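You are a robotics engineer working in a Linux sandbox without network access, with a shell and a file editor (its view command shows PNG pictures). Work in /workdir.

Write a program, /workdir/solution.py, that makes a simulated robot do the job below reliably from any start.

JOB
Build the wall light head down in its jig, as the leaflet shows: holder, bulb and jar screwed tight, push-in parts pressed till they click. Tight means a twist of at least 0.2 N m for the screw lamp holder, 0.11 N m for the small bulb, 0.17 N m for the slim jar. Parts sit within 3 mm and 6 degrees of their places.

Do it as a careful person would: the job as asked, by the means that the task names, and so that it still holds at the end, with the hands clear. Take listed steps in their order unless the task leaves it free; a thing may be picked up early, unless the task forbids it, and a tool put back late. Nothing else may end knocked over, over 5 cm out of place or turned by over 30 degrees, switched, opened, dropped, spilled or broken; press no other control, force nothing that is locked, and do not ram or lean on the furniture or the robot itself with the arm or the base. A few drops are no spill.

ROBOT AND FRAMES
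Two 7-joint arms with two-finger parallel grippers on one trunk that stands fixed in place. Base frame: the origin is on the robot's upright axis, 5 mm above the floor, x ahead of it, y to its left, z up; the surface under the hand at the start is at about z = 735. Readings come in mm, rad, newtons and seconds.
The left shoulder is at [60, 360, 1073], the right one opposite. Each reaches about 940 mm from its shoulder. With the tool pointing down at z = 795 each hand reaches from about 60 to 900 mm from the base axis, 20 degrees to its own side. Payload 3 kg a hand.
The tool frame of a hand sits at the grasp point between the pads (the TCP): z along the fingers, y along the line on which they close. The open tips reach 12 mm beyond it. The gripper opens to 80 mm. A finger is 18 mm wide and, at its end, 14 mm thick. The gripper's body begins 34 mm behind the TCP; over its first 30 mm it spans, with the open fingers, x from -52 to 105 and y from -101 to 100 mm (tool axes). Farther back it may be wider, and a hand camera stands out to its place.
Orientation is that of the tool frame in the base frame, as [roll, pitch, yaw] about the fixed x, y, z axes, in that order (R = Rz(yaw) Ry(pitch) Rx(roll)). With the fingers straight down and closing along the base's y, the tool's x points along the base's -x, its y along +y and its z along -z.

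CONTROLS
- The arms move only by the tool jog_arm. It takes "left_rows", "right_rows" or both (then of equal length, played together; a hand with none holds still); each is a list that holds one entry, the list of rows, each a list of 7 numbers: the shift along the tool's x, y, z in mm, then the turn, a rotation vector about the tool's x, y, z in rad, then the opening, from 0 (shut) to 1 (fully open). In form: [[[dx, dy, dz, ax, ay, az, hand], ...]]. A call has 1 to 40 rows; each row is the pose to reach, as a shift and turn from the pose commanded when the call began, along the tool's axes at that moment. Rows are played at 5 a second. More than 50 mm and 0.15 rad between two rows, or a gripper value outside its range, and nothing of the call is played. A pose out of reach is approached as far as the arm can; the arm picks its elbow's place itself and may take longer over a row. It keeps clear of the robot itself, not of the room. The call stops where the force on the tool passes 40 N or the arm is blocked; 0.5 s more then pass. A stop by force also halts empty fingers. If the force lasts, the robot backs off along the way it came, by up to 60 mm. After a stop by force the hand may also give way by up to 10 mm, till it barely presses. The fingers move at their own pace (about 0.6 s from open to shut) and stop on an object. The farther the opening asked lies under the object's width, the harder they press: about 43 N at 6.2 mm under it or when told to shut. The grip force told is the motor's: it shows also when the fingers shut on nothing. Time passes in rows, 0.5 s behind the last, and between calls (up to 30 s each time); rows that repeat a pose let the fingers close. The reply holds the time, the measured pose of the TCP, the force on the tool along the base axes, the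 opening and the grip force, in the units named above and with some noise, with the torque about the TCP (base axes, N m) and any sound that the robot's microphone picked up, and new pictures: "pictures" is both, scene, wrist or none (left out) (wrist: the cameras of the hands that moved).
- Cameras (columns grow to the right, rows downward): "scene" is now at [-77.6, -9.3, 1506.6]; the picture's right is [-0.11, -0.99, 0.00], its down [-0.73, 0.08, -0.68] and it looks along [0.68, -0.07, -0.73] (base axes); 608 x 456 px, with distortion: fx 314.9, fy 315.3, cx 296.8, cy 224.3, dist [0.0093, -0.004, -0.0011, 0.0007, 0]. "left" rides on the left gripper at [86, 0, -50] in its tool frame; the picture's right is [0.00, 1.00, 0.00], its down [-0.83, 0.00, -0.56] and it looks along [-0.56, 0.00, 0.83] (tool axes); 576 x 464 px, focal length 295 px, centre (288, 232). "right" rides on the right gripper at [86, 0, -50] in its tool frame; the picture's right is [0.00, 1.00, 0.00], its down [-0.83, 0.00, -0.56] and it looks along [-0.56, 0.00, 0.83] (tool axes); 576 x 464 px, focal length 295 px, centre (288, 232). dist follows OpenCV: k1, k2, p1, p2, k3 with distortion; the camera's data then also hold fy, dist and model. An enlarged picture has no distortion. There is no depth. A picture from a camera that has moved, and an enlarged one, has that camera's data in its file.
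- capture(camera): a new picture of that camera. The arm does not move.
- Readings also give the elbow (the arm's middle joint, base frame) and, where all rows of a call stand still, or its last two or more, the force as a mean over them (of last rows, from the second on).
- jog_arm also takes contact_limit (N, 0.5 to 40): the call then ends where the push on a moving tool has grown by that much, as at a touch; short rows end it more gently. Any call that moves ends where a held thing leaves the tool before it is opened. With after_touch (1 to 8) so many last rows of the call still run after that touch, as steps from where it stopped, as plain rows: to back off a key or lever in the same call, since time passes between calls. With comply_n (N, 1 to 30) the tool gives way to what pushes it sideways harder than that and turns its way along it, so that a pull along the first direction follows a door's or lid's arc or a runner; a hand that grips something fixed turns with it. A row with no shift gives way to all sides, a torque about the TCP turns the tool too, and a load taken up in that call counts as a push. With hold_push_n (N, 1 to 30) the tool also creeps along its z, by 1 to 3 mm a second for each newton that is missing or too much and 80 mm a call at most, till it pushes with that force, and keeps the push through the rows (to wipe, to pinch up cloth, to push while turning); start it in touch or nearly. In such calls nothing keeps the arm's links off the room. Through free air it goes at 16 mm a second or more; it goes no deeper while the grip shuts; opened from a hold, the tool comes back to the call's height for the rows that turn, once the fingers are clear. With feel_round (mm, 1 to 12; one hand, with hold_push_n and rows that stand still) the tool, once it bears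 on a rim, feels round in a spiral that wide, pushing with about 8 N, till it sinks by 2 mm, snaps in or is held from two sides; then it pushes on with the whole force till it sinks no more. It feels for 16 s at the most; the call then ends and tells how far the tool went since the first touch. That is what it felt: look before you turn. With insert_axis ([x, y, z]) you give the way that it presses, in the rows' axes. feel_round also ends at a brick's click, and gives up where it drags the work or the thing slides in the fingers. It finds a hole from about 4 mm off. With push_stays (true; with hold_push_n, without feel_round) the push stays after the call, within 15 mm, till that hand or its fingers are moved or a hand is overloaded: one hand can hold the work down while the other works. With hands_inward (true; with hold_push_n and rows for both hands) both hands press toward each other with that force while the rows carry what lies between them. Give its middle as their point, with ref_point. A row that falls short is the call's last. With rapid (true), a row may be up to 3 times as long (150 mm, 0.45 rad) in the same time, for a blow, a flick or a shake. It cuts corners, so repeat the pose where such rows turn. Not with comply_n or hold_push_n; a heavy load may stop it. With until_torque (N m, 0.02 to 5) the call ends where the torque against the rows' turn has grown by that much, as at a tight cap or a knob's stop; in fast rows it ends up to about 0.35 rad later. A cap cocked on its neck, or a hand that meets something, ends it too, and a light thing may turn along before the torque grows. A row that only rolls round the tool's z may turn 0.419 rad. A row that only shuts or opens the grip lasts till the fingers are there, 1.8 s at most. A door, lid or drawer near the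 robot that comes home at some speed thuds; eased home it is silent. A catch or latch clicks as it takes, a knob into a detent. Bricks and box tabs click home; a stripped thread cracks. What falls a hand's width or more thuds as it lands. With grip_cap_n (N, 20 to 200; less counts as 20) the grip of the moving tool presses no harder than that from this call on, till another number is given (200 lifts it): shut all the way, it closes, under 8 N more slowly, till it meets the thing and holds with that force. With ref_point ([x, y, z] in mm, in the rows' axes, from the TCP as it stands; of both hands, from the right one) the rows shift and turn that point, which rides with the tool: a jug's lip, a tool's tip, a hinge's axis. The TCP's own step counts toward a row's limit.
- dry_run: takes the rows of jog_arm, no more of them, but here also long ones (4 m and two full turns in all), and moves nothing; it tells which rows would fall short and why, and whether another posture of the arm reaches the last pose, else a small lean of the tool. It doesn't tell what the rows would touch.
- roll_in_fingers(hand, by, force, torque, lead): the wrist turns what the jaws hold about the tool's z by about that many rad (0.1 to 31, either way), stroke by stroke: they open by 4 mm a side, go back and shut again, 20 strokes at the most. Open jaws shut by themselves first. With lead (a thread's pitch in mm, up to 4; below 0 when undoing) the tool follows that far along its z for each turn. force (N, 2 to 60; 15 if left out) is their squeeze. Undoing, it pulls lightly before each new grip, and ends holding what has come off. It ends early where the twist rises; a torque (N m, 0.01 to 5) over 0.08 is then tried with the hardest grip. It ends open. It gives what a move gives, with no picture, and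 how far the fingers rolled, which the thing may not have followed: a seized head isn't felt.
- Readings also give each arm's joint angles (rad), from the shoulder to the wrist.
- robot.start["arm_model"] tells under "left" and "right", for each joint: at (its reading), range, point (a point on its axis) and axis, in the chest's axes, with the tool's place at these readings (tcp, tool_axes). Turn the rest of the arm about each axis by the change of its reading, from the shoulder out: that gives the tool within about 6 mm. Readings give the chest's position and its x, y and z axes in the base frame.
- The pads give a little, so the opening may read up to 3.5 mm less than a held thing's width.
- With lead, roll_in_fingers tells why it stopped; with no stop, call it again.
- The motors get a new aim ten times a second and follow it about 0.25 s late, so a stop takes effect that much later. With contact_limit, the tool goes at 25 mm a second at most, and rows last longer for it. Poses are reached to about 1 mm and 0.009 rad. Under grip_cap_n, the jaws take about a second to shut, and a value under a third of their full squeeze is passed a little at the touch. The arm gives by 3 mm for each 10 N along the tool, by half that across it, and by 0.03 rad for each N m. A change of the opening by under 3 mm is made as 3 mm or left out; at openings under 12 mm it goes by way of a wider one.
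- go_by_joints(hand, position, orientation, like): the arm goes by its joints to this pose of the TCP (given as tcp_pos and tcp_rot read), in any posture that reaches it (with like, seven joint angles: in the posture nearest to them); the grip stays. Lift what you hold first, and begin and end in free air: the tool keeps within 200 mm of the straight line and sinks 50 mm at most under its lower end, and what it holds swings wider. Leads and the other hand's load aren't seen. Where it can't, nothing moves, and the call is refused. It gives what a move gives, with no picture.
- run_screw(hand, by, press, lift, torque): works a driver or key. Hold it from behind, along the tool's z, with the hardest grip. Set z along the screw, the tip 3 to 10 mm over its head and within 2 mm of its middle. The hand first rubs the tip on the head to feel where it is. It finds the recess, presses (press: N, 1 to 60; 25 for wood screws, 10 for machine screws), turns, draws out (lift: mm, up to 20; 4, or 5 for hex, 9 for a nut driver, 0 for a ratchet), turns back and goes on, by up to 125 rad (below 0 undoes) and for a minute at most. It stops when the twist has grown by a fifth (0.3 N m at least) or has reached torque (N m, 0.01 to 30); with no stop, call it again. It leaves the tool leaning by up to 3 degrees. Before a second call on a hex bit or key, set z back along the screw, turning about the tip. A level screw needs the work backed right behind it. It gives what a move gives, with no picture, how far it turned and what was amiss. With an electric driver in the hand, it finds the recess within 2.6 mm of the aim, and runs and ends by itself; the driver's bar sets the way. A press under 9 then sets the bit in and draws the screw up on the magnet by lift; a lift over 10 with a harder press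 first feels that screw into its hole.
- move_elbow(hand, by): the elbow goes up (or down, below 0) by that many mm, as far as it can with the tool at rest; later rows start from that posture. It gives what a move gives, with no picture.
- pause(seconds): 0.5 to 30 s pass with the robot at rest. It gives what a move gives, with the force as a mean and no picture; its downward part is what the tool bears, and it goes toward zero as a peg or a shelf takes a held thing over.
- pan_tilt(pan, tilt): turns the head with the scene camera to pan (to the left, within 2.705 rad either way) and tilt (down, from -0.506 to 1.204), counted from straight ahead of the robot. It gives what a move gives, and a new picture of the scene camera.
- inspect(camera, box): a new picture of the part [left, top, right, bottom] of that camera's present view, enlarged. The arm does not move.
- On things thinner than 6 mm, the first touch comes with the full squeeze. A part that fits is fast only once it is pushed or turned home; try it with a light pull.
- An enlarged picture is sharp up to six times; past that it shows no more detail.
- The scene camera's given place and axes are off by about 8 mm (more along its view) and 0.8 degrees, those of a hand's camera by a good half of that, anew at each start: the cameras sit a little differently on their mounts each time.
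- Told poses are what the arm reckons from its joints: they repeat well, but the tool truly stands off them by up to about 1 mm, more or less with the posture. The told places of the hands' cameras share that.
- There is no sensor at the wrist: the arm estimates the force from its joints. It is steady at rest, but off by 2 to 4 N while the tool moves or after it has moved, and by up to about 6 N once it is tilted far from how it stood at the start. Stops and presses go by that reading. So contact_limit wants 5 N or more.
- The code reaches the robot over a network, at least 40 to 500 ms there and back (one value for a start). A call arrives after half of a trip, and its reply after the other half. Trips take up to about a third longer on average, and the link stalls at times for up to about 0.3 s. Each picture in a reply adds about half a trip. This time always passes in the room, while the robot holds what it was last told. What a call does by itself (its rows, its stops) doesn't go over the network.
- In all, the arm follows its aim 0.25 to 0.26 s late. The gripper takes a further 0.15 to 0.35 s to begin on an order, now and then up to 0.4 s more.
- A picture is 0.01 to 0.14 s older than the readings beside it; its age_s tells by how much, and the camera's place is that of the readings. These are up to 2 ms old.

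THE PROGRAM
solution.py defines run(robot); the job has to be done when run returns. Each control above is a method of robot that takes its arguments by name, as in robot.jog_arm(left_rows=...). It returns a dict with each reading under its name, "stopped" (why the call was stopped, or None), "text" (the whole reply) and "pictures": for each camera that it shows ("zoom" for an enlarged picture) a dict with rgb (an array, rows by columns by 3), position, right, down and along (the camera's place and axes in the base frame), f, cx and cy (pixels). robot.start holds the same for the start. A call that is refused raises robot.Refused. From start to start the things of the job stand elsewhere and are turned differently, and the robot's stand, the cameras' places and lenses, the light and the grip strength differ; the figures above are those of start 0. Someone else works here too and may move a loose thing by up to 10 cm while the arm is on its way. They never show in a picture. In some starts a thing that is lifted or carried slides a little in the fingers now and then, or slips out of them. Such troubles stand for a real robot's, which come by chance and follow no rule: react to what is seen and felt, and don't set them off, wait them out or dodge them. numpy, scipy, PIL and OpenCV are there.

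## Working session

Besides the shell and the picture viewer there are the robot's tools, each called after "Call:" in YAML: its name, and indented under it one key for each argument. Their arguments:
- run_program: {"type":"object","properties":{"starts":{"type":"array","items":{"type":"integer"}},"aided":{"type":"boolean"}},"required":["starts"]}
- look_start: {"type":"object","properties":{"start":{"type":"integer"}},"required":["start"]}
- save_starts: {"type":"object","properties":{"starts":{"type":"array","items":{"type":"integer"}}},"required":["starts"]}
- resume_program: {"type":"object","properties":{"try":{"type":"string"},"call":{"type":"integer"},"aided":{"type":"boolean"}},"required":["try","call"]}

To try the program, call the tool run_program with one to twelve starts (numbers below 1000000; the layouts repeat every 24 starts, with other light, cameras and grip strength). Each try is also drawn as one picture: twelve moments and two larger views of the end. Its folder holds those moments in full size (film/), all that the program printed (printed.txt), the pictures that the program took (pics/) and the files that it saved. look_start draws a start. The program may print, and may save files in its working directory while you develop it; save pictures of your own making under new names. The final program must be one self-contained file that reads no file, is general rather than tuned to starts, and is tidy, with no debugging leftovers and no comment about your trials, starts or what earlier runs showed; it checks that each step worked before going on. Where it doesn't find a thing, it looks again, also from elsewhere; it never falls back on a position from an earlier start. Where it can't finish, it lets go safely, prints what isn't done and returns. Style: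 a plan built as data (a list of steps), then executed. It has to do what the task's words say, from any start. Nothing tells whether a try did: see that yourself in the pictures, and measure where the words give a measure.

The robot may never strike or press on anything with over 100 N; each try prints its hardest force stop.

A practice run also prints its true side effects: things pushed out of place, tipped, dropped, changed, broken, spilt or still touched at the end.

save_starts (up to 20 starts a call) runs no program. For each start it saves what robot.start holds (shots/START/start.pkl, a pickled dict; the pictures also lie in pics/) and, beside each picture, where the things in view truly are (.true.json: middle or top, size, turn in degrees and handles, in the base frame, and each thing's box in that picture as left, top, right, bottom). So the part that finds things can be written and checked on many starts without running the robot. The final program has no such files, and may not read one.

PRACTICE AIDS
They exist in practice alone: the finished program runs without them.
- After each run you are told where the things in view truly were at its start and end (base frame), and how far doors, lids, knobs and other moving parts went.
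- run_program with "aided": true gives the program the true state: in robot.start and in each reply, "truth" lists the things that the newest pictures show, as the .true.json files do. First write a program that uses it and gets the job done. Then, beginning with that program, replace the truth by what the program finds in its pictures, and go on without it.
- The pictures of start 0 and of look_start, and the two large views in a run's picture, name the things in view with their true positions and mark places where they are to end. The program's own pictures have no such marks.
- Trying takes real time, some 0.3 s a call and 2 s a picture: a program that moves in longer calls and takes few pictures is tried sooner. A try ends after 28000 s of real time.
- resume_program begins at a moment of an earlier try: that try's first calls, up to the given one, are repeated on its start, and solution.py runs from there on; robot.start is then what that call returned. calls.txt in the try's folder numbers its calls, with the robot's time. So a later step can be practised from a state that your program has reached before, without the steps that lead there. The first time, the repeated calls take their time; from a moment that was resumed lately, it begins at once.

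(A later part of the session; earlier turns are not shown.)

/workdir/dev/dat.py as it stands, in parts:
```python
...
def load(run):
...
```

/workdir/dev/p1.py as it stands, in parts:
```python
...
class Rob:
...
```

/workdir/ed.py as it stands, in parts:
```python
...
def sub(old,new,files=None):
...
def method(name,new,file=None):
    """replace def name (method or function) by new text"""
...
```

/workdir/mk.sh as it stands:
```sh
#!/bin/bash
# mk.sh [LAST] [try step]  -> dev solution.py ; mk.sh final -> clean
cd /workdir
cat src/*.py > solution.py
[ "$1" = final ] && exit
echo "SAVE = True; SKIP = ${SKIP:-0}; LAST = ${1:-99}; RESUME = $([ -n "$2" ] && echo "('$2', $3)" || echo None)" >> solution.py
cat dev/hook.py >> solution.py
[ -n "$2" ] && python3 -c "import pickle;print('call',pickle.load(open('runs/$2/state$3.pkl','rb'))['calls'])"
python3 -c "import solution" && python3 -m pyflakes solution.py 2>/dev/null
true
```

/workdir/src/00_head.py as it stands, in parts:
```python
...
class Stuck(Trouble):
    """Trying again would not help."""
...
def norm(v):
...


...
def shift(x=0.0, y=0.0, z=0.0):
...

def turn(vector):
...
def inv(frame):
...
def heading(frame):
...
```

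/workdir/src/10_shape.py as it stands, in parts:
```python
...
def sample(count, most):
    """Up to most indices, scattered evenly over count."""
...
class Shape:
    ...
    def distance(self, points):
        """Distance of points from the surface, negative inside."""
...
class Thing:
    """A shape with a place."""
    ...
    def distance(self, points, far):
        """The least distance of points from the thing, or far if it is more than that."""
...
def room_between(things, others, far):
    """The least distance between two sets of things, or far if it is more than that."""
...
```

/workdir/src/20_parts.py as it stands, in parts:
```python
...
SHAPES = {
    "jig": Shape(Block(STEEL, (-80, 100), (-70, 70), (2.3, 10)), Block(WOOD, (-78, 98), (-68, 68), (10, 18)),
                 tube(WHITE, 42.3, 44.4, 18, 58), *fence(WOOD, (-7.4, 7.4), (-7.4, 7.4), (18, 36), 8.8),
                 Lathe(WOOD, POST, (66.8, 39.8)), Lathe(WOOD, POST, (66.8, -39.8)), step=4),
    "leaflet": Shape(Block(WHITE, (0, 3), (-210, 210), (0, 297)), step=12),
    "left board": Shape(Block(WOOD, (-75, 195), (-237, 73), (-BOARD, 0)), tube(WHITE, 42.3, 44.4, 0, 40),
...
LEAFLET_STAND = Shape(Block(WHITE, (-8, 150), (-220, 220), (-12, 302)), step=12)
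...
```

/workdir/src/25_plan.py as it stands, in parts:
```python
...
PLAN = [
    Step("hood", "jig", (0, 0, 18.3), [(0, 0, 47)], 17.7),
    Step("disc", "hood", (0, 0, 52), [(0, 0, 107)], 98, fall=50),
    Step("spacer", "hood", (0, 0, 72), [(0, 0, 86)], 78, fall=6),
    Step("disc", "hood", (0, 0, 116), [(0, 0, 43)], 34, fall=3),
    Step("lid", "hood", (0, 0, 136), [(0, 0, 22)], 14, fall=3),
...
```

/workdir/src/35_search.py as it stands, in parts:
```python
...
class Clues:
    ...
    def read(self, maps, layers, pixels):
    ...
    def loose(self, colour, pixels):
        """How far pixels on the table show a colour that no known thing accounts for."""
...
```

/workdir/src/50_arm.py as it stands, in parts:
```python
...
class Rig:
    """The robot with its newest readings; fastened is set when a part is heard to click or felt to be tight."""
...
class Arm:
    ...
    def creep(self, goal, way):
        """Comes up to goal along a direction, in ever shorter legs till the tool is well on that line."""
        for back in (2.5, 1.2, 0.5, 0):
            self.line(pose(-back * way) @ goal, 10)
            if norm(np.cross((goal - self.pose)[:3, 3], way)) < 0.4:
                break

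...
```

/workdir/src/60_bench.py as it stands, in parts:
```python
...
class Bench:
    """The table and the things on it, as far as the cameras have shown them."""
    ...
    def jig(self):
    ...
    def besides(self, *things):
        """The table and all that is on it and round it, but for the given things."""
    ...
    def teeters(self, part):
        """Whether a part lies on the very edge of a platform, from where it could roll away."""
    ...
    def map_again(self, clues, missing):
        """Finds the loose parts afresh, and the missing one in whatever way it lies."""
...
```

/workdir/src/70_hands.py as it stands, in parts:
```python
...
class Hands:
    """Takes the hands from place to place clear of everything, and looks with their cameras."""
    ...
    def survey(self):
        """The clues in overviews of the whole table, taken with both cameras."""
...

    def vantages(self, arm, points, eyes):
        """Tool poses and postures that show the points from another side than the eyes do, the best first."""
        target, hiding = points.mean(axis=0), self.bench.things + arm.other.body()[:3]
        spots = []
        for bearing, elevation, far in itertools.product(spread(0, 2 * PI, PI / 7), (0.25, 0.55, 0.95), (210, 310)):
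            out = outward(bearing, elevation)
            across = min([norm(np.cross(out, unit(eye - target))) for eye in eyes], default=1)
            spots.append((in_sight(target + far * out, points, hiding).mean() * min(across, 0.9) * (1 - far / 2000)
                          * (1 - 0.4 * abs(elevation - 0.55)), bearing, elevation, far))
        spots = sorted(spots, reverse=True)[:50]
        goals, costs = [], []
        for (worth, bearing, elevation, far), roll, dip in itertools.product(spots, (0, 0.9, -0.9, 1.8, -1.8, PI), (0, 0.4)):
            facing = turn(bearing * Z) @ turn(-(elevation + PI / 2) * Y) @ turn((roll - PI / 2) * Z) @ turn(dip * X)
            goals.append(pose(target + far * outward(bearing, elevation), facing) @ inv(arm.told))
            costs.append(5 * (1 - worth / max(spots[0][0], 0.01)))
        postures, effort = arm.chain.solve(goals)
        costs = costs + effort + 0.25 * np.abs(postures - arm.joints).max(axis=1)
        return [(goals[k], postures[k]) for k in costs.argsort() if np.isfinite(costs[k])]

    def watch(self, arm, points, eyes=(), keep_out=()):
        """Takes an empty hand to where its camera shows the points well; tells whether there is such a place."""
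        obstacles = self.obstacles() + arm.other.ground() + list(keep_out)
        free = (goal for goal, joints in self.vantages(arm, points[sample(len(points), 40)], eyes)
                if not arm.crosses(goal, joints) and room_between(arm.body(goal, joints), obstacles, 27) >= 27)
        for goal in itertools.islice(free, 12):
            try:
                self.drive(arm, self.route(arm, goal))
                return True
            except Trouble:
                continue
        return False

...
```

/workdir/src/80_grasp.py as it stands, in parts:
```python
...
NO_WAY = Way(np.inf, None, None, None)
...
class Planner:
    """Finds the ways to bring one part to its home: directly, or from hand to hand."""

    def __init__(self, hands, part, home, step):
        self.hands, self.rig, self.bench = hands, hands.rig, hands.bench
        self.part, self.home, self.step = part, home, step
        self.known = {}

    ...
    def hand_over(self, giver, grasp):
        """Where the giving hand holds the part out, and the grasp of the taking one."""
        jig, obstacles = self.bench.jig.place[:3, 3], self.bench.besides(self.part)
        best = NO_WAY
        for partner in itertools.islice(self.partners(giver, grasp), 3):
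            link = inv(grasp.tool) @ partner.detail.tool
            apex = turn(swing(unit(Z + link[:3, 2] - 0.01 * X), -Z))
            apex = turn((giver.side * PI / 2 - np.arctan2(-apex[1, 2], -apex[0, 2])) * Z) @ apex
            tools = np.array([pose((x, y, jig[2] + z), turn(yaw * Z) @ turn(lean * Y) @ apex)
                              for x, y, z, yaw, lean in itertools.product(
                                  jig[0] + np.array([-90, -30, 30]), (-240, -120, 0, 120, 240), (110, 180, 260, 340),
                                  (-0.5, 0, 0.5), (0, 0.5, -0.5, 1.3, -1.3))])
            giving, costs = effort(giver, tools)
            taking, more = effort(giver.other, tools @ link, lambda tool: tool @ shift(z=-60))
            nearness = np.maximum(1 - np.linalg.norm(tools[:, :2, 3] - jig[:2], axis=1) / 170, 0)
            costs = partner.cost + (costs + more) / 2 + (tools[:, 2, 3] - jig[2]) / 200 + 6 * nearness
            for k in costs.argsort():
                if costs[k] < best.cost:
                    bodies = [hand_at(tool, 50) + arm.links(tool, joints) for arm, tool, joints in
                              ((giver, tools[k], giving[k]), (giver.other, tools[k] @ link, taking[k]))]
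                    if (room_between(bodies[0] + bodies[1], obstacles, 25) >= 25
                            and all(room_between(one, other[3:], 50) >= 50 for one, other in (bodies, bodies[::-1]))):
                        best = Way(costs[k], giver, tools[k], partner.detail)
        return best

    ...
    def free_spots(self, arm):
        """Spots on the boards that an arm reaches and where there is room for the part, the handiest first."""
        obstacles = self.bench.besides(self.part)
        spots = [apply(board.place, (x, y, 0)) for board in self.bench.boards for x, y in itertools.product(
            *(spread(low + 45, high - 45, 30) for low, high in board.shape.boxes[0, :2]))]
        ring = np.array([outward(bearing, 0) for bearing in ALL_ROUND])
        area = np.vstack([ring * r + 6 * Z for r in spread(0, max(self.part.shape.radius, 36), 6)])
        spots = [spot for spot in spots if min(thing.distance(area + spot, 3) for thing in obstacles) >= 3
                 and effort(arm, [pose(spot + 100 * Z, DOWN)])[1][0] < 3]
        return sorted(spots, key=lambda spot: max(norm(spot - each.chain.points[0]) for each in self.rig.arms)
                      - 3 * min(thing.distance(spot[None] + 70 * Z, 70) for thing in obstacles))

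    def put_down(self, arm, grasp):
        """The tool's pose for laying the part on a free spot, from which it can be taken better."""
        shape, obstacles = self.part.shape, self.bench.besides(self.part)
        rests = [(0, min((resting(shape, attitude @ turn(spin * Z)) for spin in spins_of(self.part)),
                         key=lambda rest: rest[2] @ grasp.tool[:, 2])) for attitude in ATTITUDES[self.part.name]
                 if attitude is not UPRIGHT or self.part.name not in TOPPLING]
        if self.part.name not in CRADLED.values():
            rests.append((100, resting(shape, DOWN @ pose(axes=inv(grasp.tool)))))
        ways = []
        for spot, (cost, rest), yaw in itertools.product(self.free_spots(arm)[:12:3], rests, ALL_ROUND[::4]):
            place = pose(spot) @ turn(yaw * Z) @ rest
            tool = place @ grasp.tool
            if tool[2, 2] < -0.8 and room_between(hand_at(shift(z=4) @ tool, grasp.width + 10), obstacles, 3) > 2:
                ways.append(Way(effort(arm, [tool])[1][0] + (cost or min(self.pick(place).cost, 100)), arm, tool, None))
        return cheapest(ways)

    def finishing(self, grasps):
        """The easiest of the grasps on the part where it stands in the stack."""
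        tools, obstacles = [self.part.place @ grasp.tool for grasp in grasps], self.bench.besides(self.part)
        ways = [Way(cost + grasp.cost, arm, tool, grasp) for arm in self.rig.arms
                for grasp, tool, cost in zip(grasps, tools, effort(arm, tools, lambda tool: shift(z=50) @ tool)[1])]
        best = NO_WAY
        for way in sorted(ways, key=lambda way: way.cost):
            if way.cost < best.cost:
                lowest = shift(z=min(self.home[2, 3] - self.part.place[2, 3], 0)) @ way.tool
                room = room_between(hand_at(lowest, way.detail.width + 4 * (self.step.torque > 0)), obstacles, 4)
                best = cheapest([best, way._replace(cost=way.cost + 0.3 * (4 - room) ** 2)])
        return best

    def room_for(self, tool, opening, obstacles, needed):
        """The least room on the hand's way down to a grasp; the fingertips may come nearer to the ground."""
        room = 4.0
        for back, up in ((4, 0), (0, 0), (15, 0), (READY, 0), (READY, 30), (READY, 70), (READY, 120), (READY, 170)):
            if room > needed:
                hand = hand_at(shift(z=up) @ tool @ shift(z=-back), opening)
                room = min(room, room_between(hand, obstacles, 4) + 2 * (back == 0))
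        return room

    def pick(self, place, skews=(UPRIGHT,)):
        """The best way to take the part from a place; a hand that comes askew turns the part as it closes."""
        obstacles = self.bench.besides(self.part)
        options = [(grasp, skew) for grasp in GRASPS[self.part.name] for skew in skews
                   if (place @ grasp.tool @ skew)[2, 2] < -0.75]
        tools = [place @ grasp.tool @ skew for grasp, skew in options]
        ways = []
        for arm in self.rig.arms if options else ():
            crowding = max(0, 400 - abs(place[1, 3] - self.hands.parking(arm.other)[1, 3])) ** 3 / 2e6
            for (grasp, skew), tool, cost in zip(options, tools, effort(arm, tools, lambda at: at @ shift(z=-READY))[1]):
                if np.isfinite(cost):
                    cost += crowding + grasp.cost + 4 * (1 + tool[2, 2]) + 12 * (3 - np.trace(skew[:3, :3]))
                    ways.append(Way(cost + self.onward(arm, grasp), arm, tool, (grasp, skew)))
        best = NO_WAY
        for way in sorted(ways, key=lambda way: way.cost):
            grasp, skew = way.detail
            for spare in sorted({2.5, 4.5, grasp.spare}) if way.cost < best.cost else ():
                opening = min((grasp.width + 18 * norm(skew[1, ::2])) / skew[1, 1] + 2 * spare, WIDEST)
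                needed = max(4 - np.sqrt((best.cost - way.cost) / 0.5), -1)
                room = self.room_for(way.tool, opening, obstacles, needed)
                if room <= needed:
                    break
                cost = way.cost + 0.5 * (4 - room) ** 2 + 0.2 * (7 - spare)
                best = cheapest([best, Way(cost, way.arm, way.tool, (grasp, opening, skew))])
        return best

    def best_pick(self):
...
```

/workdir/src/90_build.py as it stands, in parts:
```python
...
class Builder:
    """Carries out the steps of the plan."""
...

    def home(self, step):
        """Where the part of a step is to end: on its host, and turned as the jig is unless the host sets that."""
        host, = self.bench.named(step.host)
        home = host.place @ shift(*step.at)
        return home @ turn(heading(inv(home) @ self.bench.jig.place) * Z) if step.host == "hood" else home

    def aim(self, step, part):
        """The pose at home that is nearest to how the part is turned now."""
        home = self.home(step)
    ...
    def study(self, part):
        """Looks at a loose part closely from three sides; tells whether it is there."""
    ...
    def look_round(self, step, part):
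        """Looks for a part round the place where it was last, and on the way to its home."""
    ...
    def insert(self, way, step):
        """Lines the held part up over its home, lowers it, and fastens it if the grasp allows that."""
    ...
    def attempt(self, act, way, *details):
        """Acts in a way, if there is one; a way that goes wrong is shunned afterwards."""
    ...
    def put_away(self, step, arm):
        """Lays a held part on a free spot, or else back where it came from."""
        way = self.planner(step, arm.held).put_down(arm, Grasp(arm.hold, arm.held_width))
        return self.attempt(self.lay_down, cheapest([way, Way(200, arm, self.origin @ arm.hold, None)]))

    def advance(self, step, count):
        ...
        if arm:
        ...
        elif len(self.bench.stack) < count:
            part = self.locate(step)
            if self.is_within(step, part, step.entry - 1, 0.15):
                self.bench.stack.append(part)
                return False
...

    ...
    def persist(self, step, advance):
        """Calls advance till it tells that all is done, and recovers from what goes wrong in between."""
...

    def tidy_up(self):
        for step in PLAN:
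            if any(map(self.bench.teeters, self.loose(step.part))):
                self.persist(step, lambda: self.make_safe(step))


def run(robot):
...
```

```bash
cd /workdir && cat ed.py dev/p1.py; grep -n "lay_down\|make_safe\|put_down" runs/020_start{50,53,58,62}/log.txt | head -40 | cut -c1-200
```

```text
import glob
def sub(old,new,files=None):
    hits=[f for f in (files or sorted(glob.glob('/workdir/src/*.py'))+['/workdir/dev/hook.py']) if old in open(f).read()]
    n=sum(open(f).read().count(old) for f in hits)
    if n!=1: print('!!! matches',n,old[:70]); return
    s=open(hits[0]).read(); open(hits[0],'w').write(s.replace(old,new))
def method(name,new,file=None):
    """replace def name (method or function) by new text"""
    import re
    hits=[(f,m) for f in sorted(glob.glob(f'/workdir/src/{file or ""}*.py')) for m in re.finditer(r'^( *)def '+name+r'\(',open(f).read(),re.M)]
    if len(hits)!=1: print('!!! defs',len(hits),name); return
    f,m=hits[0]; s=open(f).read(); lines=s[m.start():].split('\n'); k=1
    while k<len(lines) and (not lines[k].strip() or len(lines[k])-len(lines[k].lstrip())>len(m.group(1))): k+=1
    while not lines[k-1].strip(): k-=1
    rest='\n'.join(lines[k:])
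    open(f,'w').write(s[:m.start()]+(new.strip('\n')+'\n'+rest if new else rest.lstrip('\n')))
exec(open('/workdir/dev/lab.py').read())
class Rob:
    def __init__(s,n): s.start=pickle.load(open(f'/workdir/shots/{n}/start.pkl','rb'))
def world(r,run='010'):
    rig=Rig(Rob(r)); b=Bench()
    b.things=[Thing(n,LEAFLET_STAND if n=='leaflet' else SHAPES[n],p) for n,p in pickle.load(open(glob.glob(f'runs/*_start{r}/found.pkl')[-1],'rb'))]
    b.height=b.jig.place[2,3]; b.stack=[b.jig]; return rig,b
def tilt(g): return round(np.arctan2(g.tool[2,0],-g.tool[2,2])/DEG)
if __name__=='__main__':
  for r in map(int,sys.argv[1:]):
    rig,b=world(r); print('==',r,b.jig.place[:2,3].round(),round(heading(b.jig.place)/DEG)); t0=time.time()
    for st in PLAN:
        part=[t for t in b.named(st.part) if t not in b.stack][0]
        if part.shape.round: part.place=part.place@turn(np.arctan2(part.place[2,1],part.place[2,0])*Z)
        home=b.named(st.host)[0].place@shift(*st.at)
        P=Planner(Hands(rig,b),part,home,st); w=P.best_pick(); s=f'{st.part[:4]} '
        if w.arm is None or np.isinf(w.cost): s+='NONE!!!'
        else:
            g,op,sk=w.detail; room=P.room_for(w.tool,op,b.besides(part),-2); s+=f'{w.arm.name[0]} w{g.width} v{np.arccos(-w.tool[2,2])/DEG:.0f} c{w.cost:.0f}'+(f' skew{rotvec(sk).round(1)}' if sk is not UPRIGHT else '')+(f' room{room:.1f} sp{(op-g.width)/2:.0f}' if room<2 else '')
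            d=P.delivery(w.arm,g)
            if np.isinf(d.cost):
                h=P.hand_over(w.arm,g)
                if h.arm is None: q=P.put_down(w.arm,g); s+=f' PUT{q.cost:.0f}'
                else: s+=f' H{h.cost:.0f} t{tilt(h.detail)}'; d=P.delivery(w.arm.other,h.detail)
            if d.detail: s+=f' e{d.detail:.0f}'
        if 'PUT' in s or 'skew' in s or 'NONE' in s or 'room' in s: print(s,end=' | ')
        part.place=home; b.stack.append(part)
    print(int(time.time()-t0),'s')
runs/020_start50/log.txt:27: 129  make_safe holder
runs/020_start50/log.txt:43: 159  make_safe holder
runs/020_start50/log.txt:50: 159    put_down -> (8.44 right <524.0 242.1 774.1|7.0 -12.3 -150.1> None)
runs/020_start50/log.txt:51: 159    lay_down (8.44 right <524.0 242.1 774.1|7.0 -12.3 -150.1> None)
runs/020_start50/log.txt:522: 743    put_down -> (6.25 right <590.4 124.1 769.1|0.1 -0.1 -150.0> None)
runs/020_start50/log.txt:523: 743    lay_down (6.25 right <590.4 124.1 769.1|0.1 -0.1 -150.0> None)
runs/020_start53/log.txt:27: 127  make_safe bulb
runs/020_start53/log.txt:44: 153  make_safe bulb
runs/020_start53/log.txt:48: 153    put_down -> (6.02 right <607.4 -177.7 758.6|-5.9 -10.5 150.1> None)
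runs/020_start53/log.txt:49: 153    lay_down (6.02 right <607.4 -177.7 758.6|-5.9 -10.5 150.1> None)
runs/020_start53/log.txt:726: 887    put_down -> (4.03 right <551.1 -204.0 762.9|-0.0 -0.2 150.2> None)
runs/020_start53/log.txt:727: 887    lay_down (4.03 right <551.1 -204.0 762.9|-0.0 -0.2 150.2> None)
runs/020_start58/log.txt:27: 126  make_safe grommet
runs/020_start58/log.txt:41: 147  make_safe grommet
runs/020_start58/log.txt:57: 147    put_down -> (3.79 left <638.6 -133.5 773.6|-0.1 -0.1 150.0> None)
runs/020_start58/log.txt:58: 147    lay_down (3.79 left <638.6 -133.5 773.6|-0.1 -0.1 150.0> None)
runs/020_start58/log.txt:64: 153  make_safe bulb
runs/020_start58/log.txt:79: 173  make_safe bulb
runs/020_start58/log.txt:86: 173    put_down -> (5.81 right <435.4 313.6 769.8|11.8 0.2 -90.1> None)
runs/020_start58/log.txt:87: 173    lay_down (5.81 right <435.4 313.6 769.8|11.8 0.2 -90.1> None)
runs/020_start62/log.txt:27: 131  make_safe grommet
runs/020_start62/log.txt:43: 152  make_safe grommet
runs/020_start62/log.txt:52: 152    put_down -> (3.63 left <567.7 151.7 764.1|-0.2 -0.1 89.9> None)
runs/020_start62/log.txt:53: 152    lay_down (3.63 left <567.7 151.7 764.1|-0.2 -0.1 89.9> None)
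```

```bash
cd /workdir && cat > /tmp/e.py <<'E'
import sys; sys.path.insert(0,'/workdir')
from ed import *
method('home','''
    def home(self, step):
        """Where the part of a step is to end: on its host, and turned as the jig is unless the host sets that."""
        hosts = [thing.place for thing in self.bench.stack if thing.name == step.host]
        host = hosts[0] if hosts else self.home(next(other for other in PLAN if other.part == step.host))
        home = host @ shift(*step.at)
        return home @ turn(heading(inv(home) @ self.bench.jig.place) * Z) if step.host == "hood" else home
''')
method('planner','''
    def planner(self, step, part, foresight=False):
        """With foresight, the planner reckons with the stack as it will stand when the step's turn comes."""
        earlier = PLAN[len(self.bench.stack) - 1:PLAN.index(step)] if foresight else []
        coming = [Thing(other.part, SHAPES[other.part], self.home(other)) for other in earlier]
        return Planner(self.hands, part, self.home(step), step, self.bench.besides(part) + coming)
''')
sub('''    def __init__(self, hands, part, home, step):
        self.hands, self.rig, self.bench = hands, hands.rig, hands.bench
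        self.part, self.home, self.step = part, home, step
''','''    def __init__(self, hands, part, home, step, obstacles):
        self.hands, self.rig, self.bench = hands, hands.rig, hands.bench
        self.part, self.home, self.step, self.obstacles = part, home, step, obstacles
''')
sub('''        jig, obstacles = self.bench.jig.place[:3, 3], self.bench.besides(self.part)
        best = NO_WAY
''','''        jig, best = self.bench.jig.place[:3, 3], NO_WAY
''')
sub('room_between(bodies[0] + bodies[1], obstacles, 25)','room_between(bodies[0] + bodies[1], self.obstacles, 25)')
sub('''        obstacles = self.bench.besides(self.part)
        spots = [apply''','''        spots = [apply''')
sub('thing.distance(area + spot, 3) for thing in obstacles','thing.distance(area + spot, 3) for thing in self.obstacles')
sub('70 * Z, 70) for thing in obstacles','70 * Z, 70) for thing in self.obstacles')
sub('shape, obstacles = self.part.shape, self.bench.besides(self.part)','shape = self.part.shape')
sub('grasp.width + 10), obstacles, 3)','grasp.width + 10), self.obstacles, 3)')
sub('tools, obstacles = [self.part.place @ grasp.tool for grasp in grasps], self.bench.besides(self.part)','tools = [self.part.place @ grasp.tool for grasp in grasps]')
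sub('(self.step.torque > 0)), obstacles, 4)','(self.step.torque > 0)), self.obstacles, 4)')
sub('def room_for(self, tool, opening, obstacles, needed)','def room_for(self, tool, opening, needed)')
sub('room_between(hand, obstacles, 4) + 2','room_between(hand, self.obstacles, 4) + 2')
sub('''        obstacles = self.bench.besides(self.part)
        options =''','''        options =''')
sub('self.room_for(way.tool, opening, obstacles, needed)','self.room_for(way.tool, opening, needed)')
sub('way = self.planner(step, arm.held).put_down(','way = self.planner(step, arm.held, True).put_down(')
E
python3 /tmp/e.py; grep -n "obstacles" src/80_grasp.py | grep -v self.obstacles
sed -i 's/P=Planner(Hands(rig,b),part,home,st);/P=Planner(Hands(rig,b),part,home,st,b.besides(part));/; s/P.room_for(w.tool,op,b.besides(part),-2)/P.room_for(w.tool,op,-2)/' dev/p1.py
cat > dev/p3.py <<'E'
__name__='x'
exec(open('/workdir/dev/p1.py').read())
for f in sys.argv[1:]:
    r=int(f.split('start')[1]); rig=Rig(Rob(r%24)); b=Bench()
    b.things=[Thing(n,LEAFLET_STAND if n=='leaflet' else SHAPES[n],p) for n,p in pickle.load(open(f'{f}/found.pkl','rb'))]
    b.height=b.jig.place[2,3]; b.stack=[b.jig]
    B=Builder.__new__(Builder); B.bench=b; B.rig=rig; B.hands=Hands(rig,b); t0=time.time(); print(r%24,end=': ')
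    for st in PLAN[1:]:
        for p in B.loose(st.part):
            d=norm((p.middle-b.jig.place[:3,3])[:2])
            if d<230:
                if p.shape.round: p.place=p.place@turn(np.arctan2(p.place[2,1],p.place[2,0])*Z)
                c=[B.planner(st,p,k).best_pick().cost for k in (0,1)]
                if not c[1]<c[0]+0.7: print(f'{st.part} d{d:.0f} {c[0]:.1f}->{c[1]:.1f}',end=' | ')
    print(int(time.time()-t0),'s',flush=True)
E
L=$(for i in $(seq 0 23); do ls -d runs/*_start{$i,$((i+24)),$((i+48))}/found.pkl 2>/dev/null | sort | tail -1 | xargs dirname; done); set -- $L; (python3 dev/p3.py ${@:1:12} > /tmp/a.txt 2>&1 &  python3 dev/p3.py ${@:13:12} > /tmp/b.txt 2>&1; wait); cat /tmp/a.txt /tmp/b.txt
```

```text
123:    def __init__(self, hands, part, home, step, obstacles):
0: 1 s
1: 36 s
2: bulb d105 5.1->15.7 | 23 s
3: 26 s
4: 6 s
5: 11 s
6: 2 s
7: 0 s
8: connector d120 15.7->inf | connector d120 15.7->inf | 39 s
9: 17 s
10: 1 s
11: 4 s
12: 2 s
13: 18 s
14: 34 s
15: 1 s
16: 3 s
17: 4 s
18: 29 s
19: 49 s
20: 2 s
21: 0 s
23: 1 sdirname: missing operand
Try 'dirname --help' for more information.
```

```bash
cd /workdir && cat > /tmp/e.py <<'E'
import sys; sys.path.insert(0,'/workdir')
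from ed import *
method('locate','''
    def locate(self, step, rank):
        """A loose part for a step, freshly measured; of two, the one that ranks first."""
        surveys = 0
        for _ in range(6):
            if not self.loose(step.part) and surveys < 2:
                surveys += 1
                self.bench.map_again(self.hands.survey(), step.part)
            parts = self.loose(step.part)
            if len(parts) > 1:
                parts.sort(key=rank)
            if parts and self.study(parts[0]):
                return parts[0]
            if parts:
                self.look_round(step, parts[0])
        raise Stuck(f"the {step.part} was not found")
''')
sub('''            part = self.locate(step)
            if self.is_within''','''            part = self.locate(step, lambda part: self.planner(step, part).best_pick().cost)
            if self.is_within''')
method('make_safe','''
    def is_safe(self, step, part):
        """Whether a part can wait where it is: it won't roll off an edge, and the stack won't hem it in."""
        if self.bench.teeters(part):
            return False
        return (norm((part.middle - self.bench.jig.middle)[:2]) > 170
                or self.planner(step, part, True).best_pick().cost <= self.planner(step, part).best_pick().cost + 4)

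    def make_safe(self, step):
        """Does the next thing to move a part to a safe spot; tells when it is there."""
        arm = next((arm for arm in self.rig.arms if arm.held), None)
        if arm:
            return self.put_away(step, arm)
        part = self.locate(step, lambda part: self.is_safe(step, part))
        return self.is_safe(step, part) or not self.attempt(self.pick_up, self.planner(step, part).best_pick(), part)
''')
method('tidy_up','''
    def tidy_up(self):
        for step in PLAN:
            if not all(self.is_safe(step, part) for part in self.loose(step.part)):
                self.persist(step, lambda: self.make_safe(step))
''')
sub('def vantages(self, arm, points, eyes):','def vantages(self, arm, points, eyes, distances):')
sub('(0.25, 0.55, 0.95), (210, 310)):','(0.25, 0.55, 0.95), distances):')
sub('''        free = (goal for goal, joints in self.vantages(arm, points[sample(len(points), 40)], eyes)
''','''        free = (goal for distances in ((210, 310), (430,), (560,))
                for goal, joints in self.vantages(arm, points[sample(len(points), 40)], eyes, distances)
''')
sub('''            if norm(np.cross((goal - self.pose)[:3, 3], way)) < 0.4:
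''','''            if norm(np.cross((goal - self.pose)[:3, 3], way)) < 0.4 or self.read("ft_force") @ way < -8:
''')
E
python3 /tmp/e.py; SKIP=1 ./mk.sh; ./lg 020_start51 9 "probed|touch F| res |probe ->|ELBOW|move_elbow" | head -60
```

```text
648 ===== step 9 connector t=1065 cpu=299
648 carry_out connector
648 advance connector 11
648 locate connector
648 study connector
653 watch -> True
656 watch -> True
660 watch -> True
661 m053 connector 3 share 0.78 moved [0.3 0.3 0.3] 0.3deg truth err [-0.1 -0.6 1.7] tilt 89.6/90
661 pick -> (14.06 right <469.9 -296.6 773.7|-0.1 0.3 -70.4> (G(w34 t-135 z17) 48.00 <0.0 0.0 0.0|0.0 0.0 0.0>))
661 pick -> (10.76 right <488.4 -290.0 776.7|-4.9 13.8 -173.4> (G(w20 t104 z-3) 38.52 <0.0 0.0 0.0|0.0 0.0 12.6>))
661 pick_up (10.76 right <488.4 -290.0 776.7|-4.9 13.8 -173.4> (G(w20 t104 z-3) 38.52 <0.0 0.0 0.0|0.0 0.0 12.6>)) connector
661 take right connector G(w20 t104 z-3) 38.52 <0.0 0.0 0.0|0.0 0.0 12.6>
664 m054 connector 1 share 0.04 moved [-3.7 -0.4 -0.1] 0.9deg truth err [-91.8 -12. 1.6] tilt 89.6/90
664 TROUBLE take the connector is no longer where it was
664 advance connector 11
664 locate connector
664 study connector
667 watch -> True
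670 watch -> True
674 watch -> True
675 m055 connector 3 share 0.14 moved [-8.1 -2.4 -3. ] 9.5deg truth err [-99.9 -14.3 -1.4] tilt 87.5/90
675 look_round connector connector
707 find connector 0.62 <573.2 -279.4 765.8|32.1 -83.7 -86.3>
707 study connector
710 watch -> True
714 watch -> True
717 watch -> True
718 m056 connector 3 share 0.82 moved [-0.2 0.4 0.7] 0.5deg truth err [-0.9 -0.1 1.6] tilt 90.2/90
718 pick -> (11.20 right <578.1 -277.0 775.7|-11.5 29.2 -159.1> (G(w20 t122 z-5) 25.00 <0.0 0.0 0.0|0.0 0.0 0.0>))
718 pick_up (11.20 right <578.1 -277.0 775.7|-11.5 29.2 -159.1> (G(w20 t122 z-5) 25.00 <0.0 0.0 0.0|0.0 0.0 0.0>)) connector
718 take right connector G(w20 t122 z-5) 25.00 <0.0 0.0 0.0|0.0 0.0 0.0>
721 m057 connector 1 share 0.87 moved [ 0.5 -0.6 0.5] 0.1deg truth err [-0.4 -0.7 2.1] tilt 90.1/90
725 grip right 0 -> 18.80 41.10
726 advance connector 11
726 hand_over -> (4.68 right <484.3 -240.0 859.8|53.2 -0.0 89.9> G(w20 t16 z41))
726 pass_on (4.68 right <484.3 -240.0 859.8|53.2 -0.0 89.9> G(w20 t16 z41))
732 watch -> True
733 m058 connector 2 share 0.81 moved [-0.2 1.6 -0.7] 0.3deg truth err [-0.7 0.7 1.5] tilt 68.5/69
733 take left connector G(w20 t16 z41) 32
736 m059 connector 3 share 0.81 moved [ 0.3 0.5 -0.6] 0.4deg truth err [-0.4 1.2 0.9] tilt 68.1/69
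739 grip left 0 -> 18.50 40.40
739 let_go right 8 [ 0.1 -48. 35.9]
740 grip right 28 -> 27.70 0.00
741 advance connector 11
741 insert (2.22 left <565.5 -70.4 882.6|16.1 1.3 94.7> 8.26) connector
746 watch -> True
746 line_up connector left (0 0 22)
750 m060 connector 4 share 0.80 moved [-0.3 -0.1 -0.3] 2.5deg truth err [ 0.3 -0.1 0.7] tilt 2.5/1
755 m061 connector 4 share 0.71 moved [ 0.1 -5.3 3. ] 2.0deg truth err [ 0.3 -5.1 3.9] tilt 1.9/3
760 m062 connector 4 share 0.78 moved [-0.2 -0.8 0.6] 0.5deg truth err [-0. -6. 4.8] tilt 0.6/5
760 lower connector left 8.26
765 # jog_arm left {'contact_limit': 7} touch F [-1.1 1.1 0.5] w 18.80
766 # jog_arm left {'contact_limit': 9} touch F [-1. 0.9 0.8] w 18.80
769 # jog_arm left {'contact_limit': 7} touch F [-1.1 1.3 0. ] w 18.80
770 # jog_arm left {'contact_limit': 9} touch F [-1.1 1.2 0.5] w 18.80
773 # jog_arm left {'contact_limit': 7} touch F [-1.3 1.8 0.4] w 18.80
774 # jog_arm left {'contact_limit': 9} touch F [-1.6 1.8 0.2] w 18.80
776 # jog_arm left {'contact_limit': 7} touch F [-2. 1.8 0.2] w 18.80
777 # jog_arm left {'contact_limit': 9} touch F [-1.6 1.7 -0.9] w 18.80
```

```bash
cd /workdir && python3 -c "
import cv2,numpy as np
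im=np.vstack([cv2.imread(f'runs/020_start51/m/{n:03d}.jpg') for n in (60,61,62)]); cv2.imwrite('/tmp/v.png',cv2.resize(im,None,fx=0.8,fy=0.8,interpolation=cv2.INTER_AREA))"; grep -E "^ *(76[0-9]|77[0-9]|78[0-9]|79[0-9]|80[0-9]|81[0-9]|82[0-9]) " runs/020_start51/log.txt | grep -E "probed|TROUBLE|m0|insert|put_down" | cut -c1-150 | head -30
```

```text
 760     m062 connector 4 share 0.78 moved [-0.2 -0.8  0.6] 0.5deg truth err [-0.  -6.   4.8] tilt 0.6/5
 765     probed <-0.7 0.1 12.9|-0.0 0.2 -0.1>
 766     probed <-1.1 0.5 12.9|0.4 0.1 -0.1>
 769     probed <1.4 -0.1 12.8|-0.1 -0.1 -0.0>
 770     probed <1.2 0.1 12.8|-0.1 -0.1 -0.0>
 773     probed <0.2 1.0 12.8|-0.1 -0.1 -0.0>
 774     probed <0.1 0.9 12.9|-0.1 0.4 -0.0>
 776     probed <-0.7 1.6 12.7|-0.0 -0.1 0.0>
 777     probed <-1.3 0.7 12.8|-0.0 -0.1 0.0>
 782     probed <-1.1 0.1 12.7|-0.1 0.1 0.0>
 783     probed <-1.6 0.1 12.6|-0.1 -0.0 0.0>
 785     probed <-0.8 -0.9 12.7|0.5 -0.1 0.1>
 786     probed <-0.4 -1.2 12.6|-0.1 -0.1 0.1>
 789     probed <1.2 -1.1 12.6|-0.0 0.1 0.0>
 790     probed <0.4 -1.1 12.8|-0.0 0.1 0.0>
 791    TROUBLE insert the connector caught on its way in
 791    put_down -> (3.04 left <504.4 213.1 795.5|9.1 6.2 121.2> None)
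 810     m063 connector 3 share 0.71 moved [-3.6  6.9 -3. ] 0.3deg truth err [-0.6  0.6  0.6] tilt 0.4/0
 817     m064 connector 1 share 0.79 moved [ 1.7 -1.8  1. ] 1.0deg truth err [ 1.1 -1.2  1.6] tilt 0.8/0
 822   insert (2.25 right <566.4 -68.4 881.0|0.2 0.3 -85.2> 8.14) connector
```

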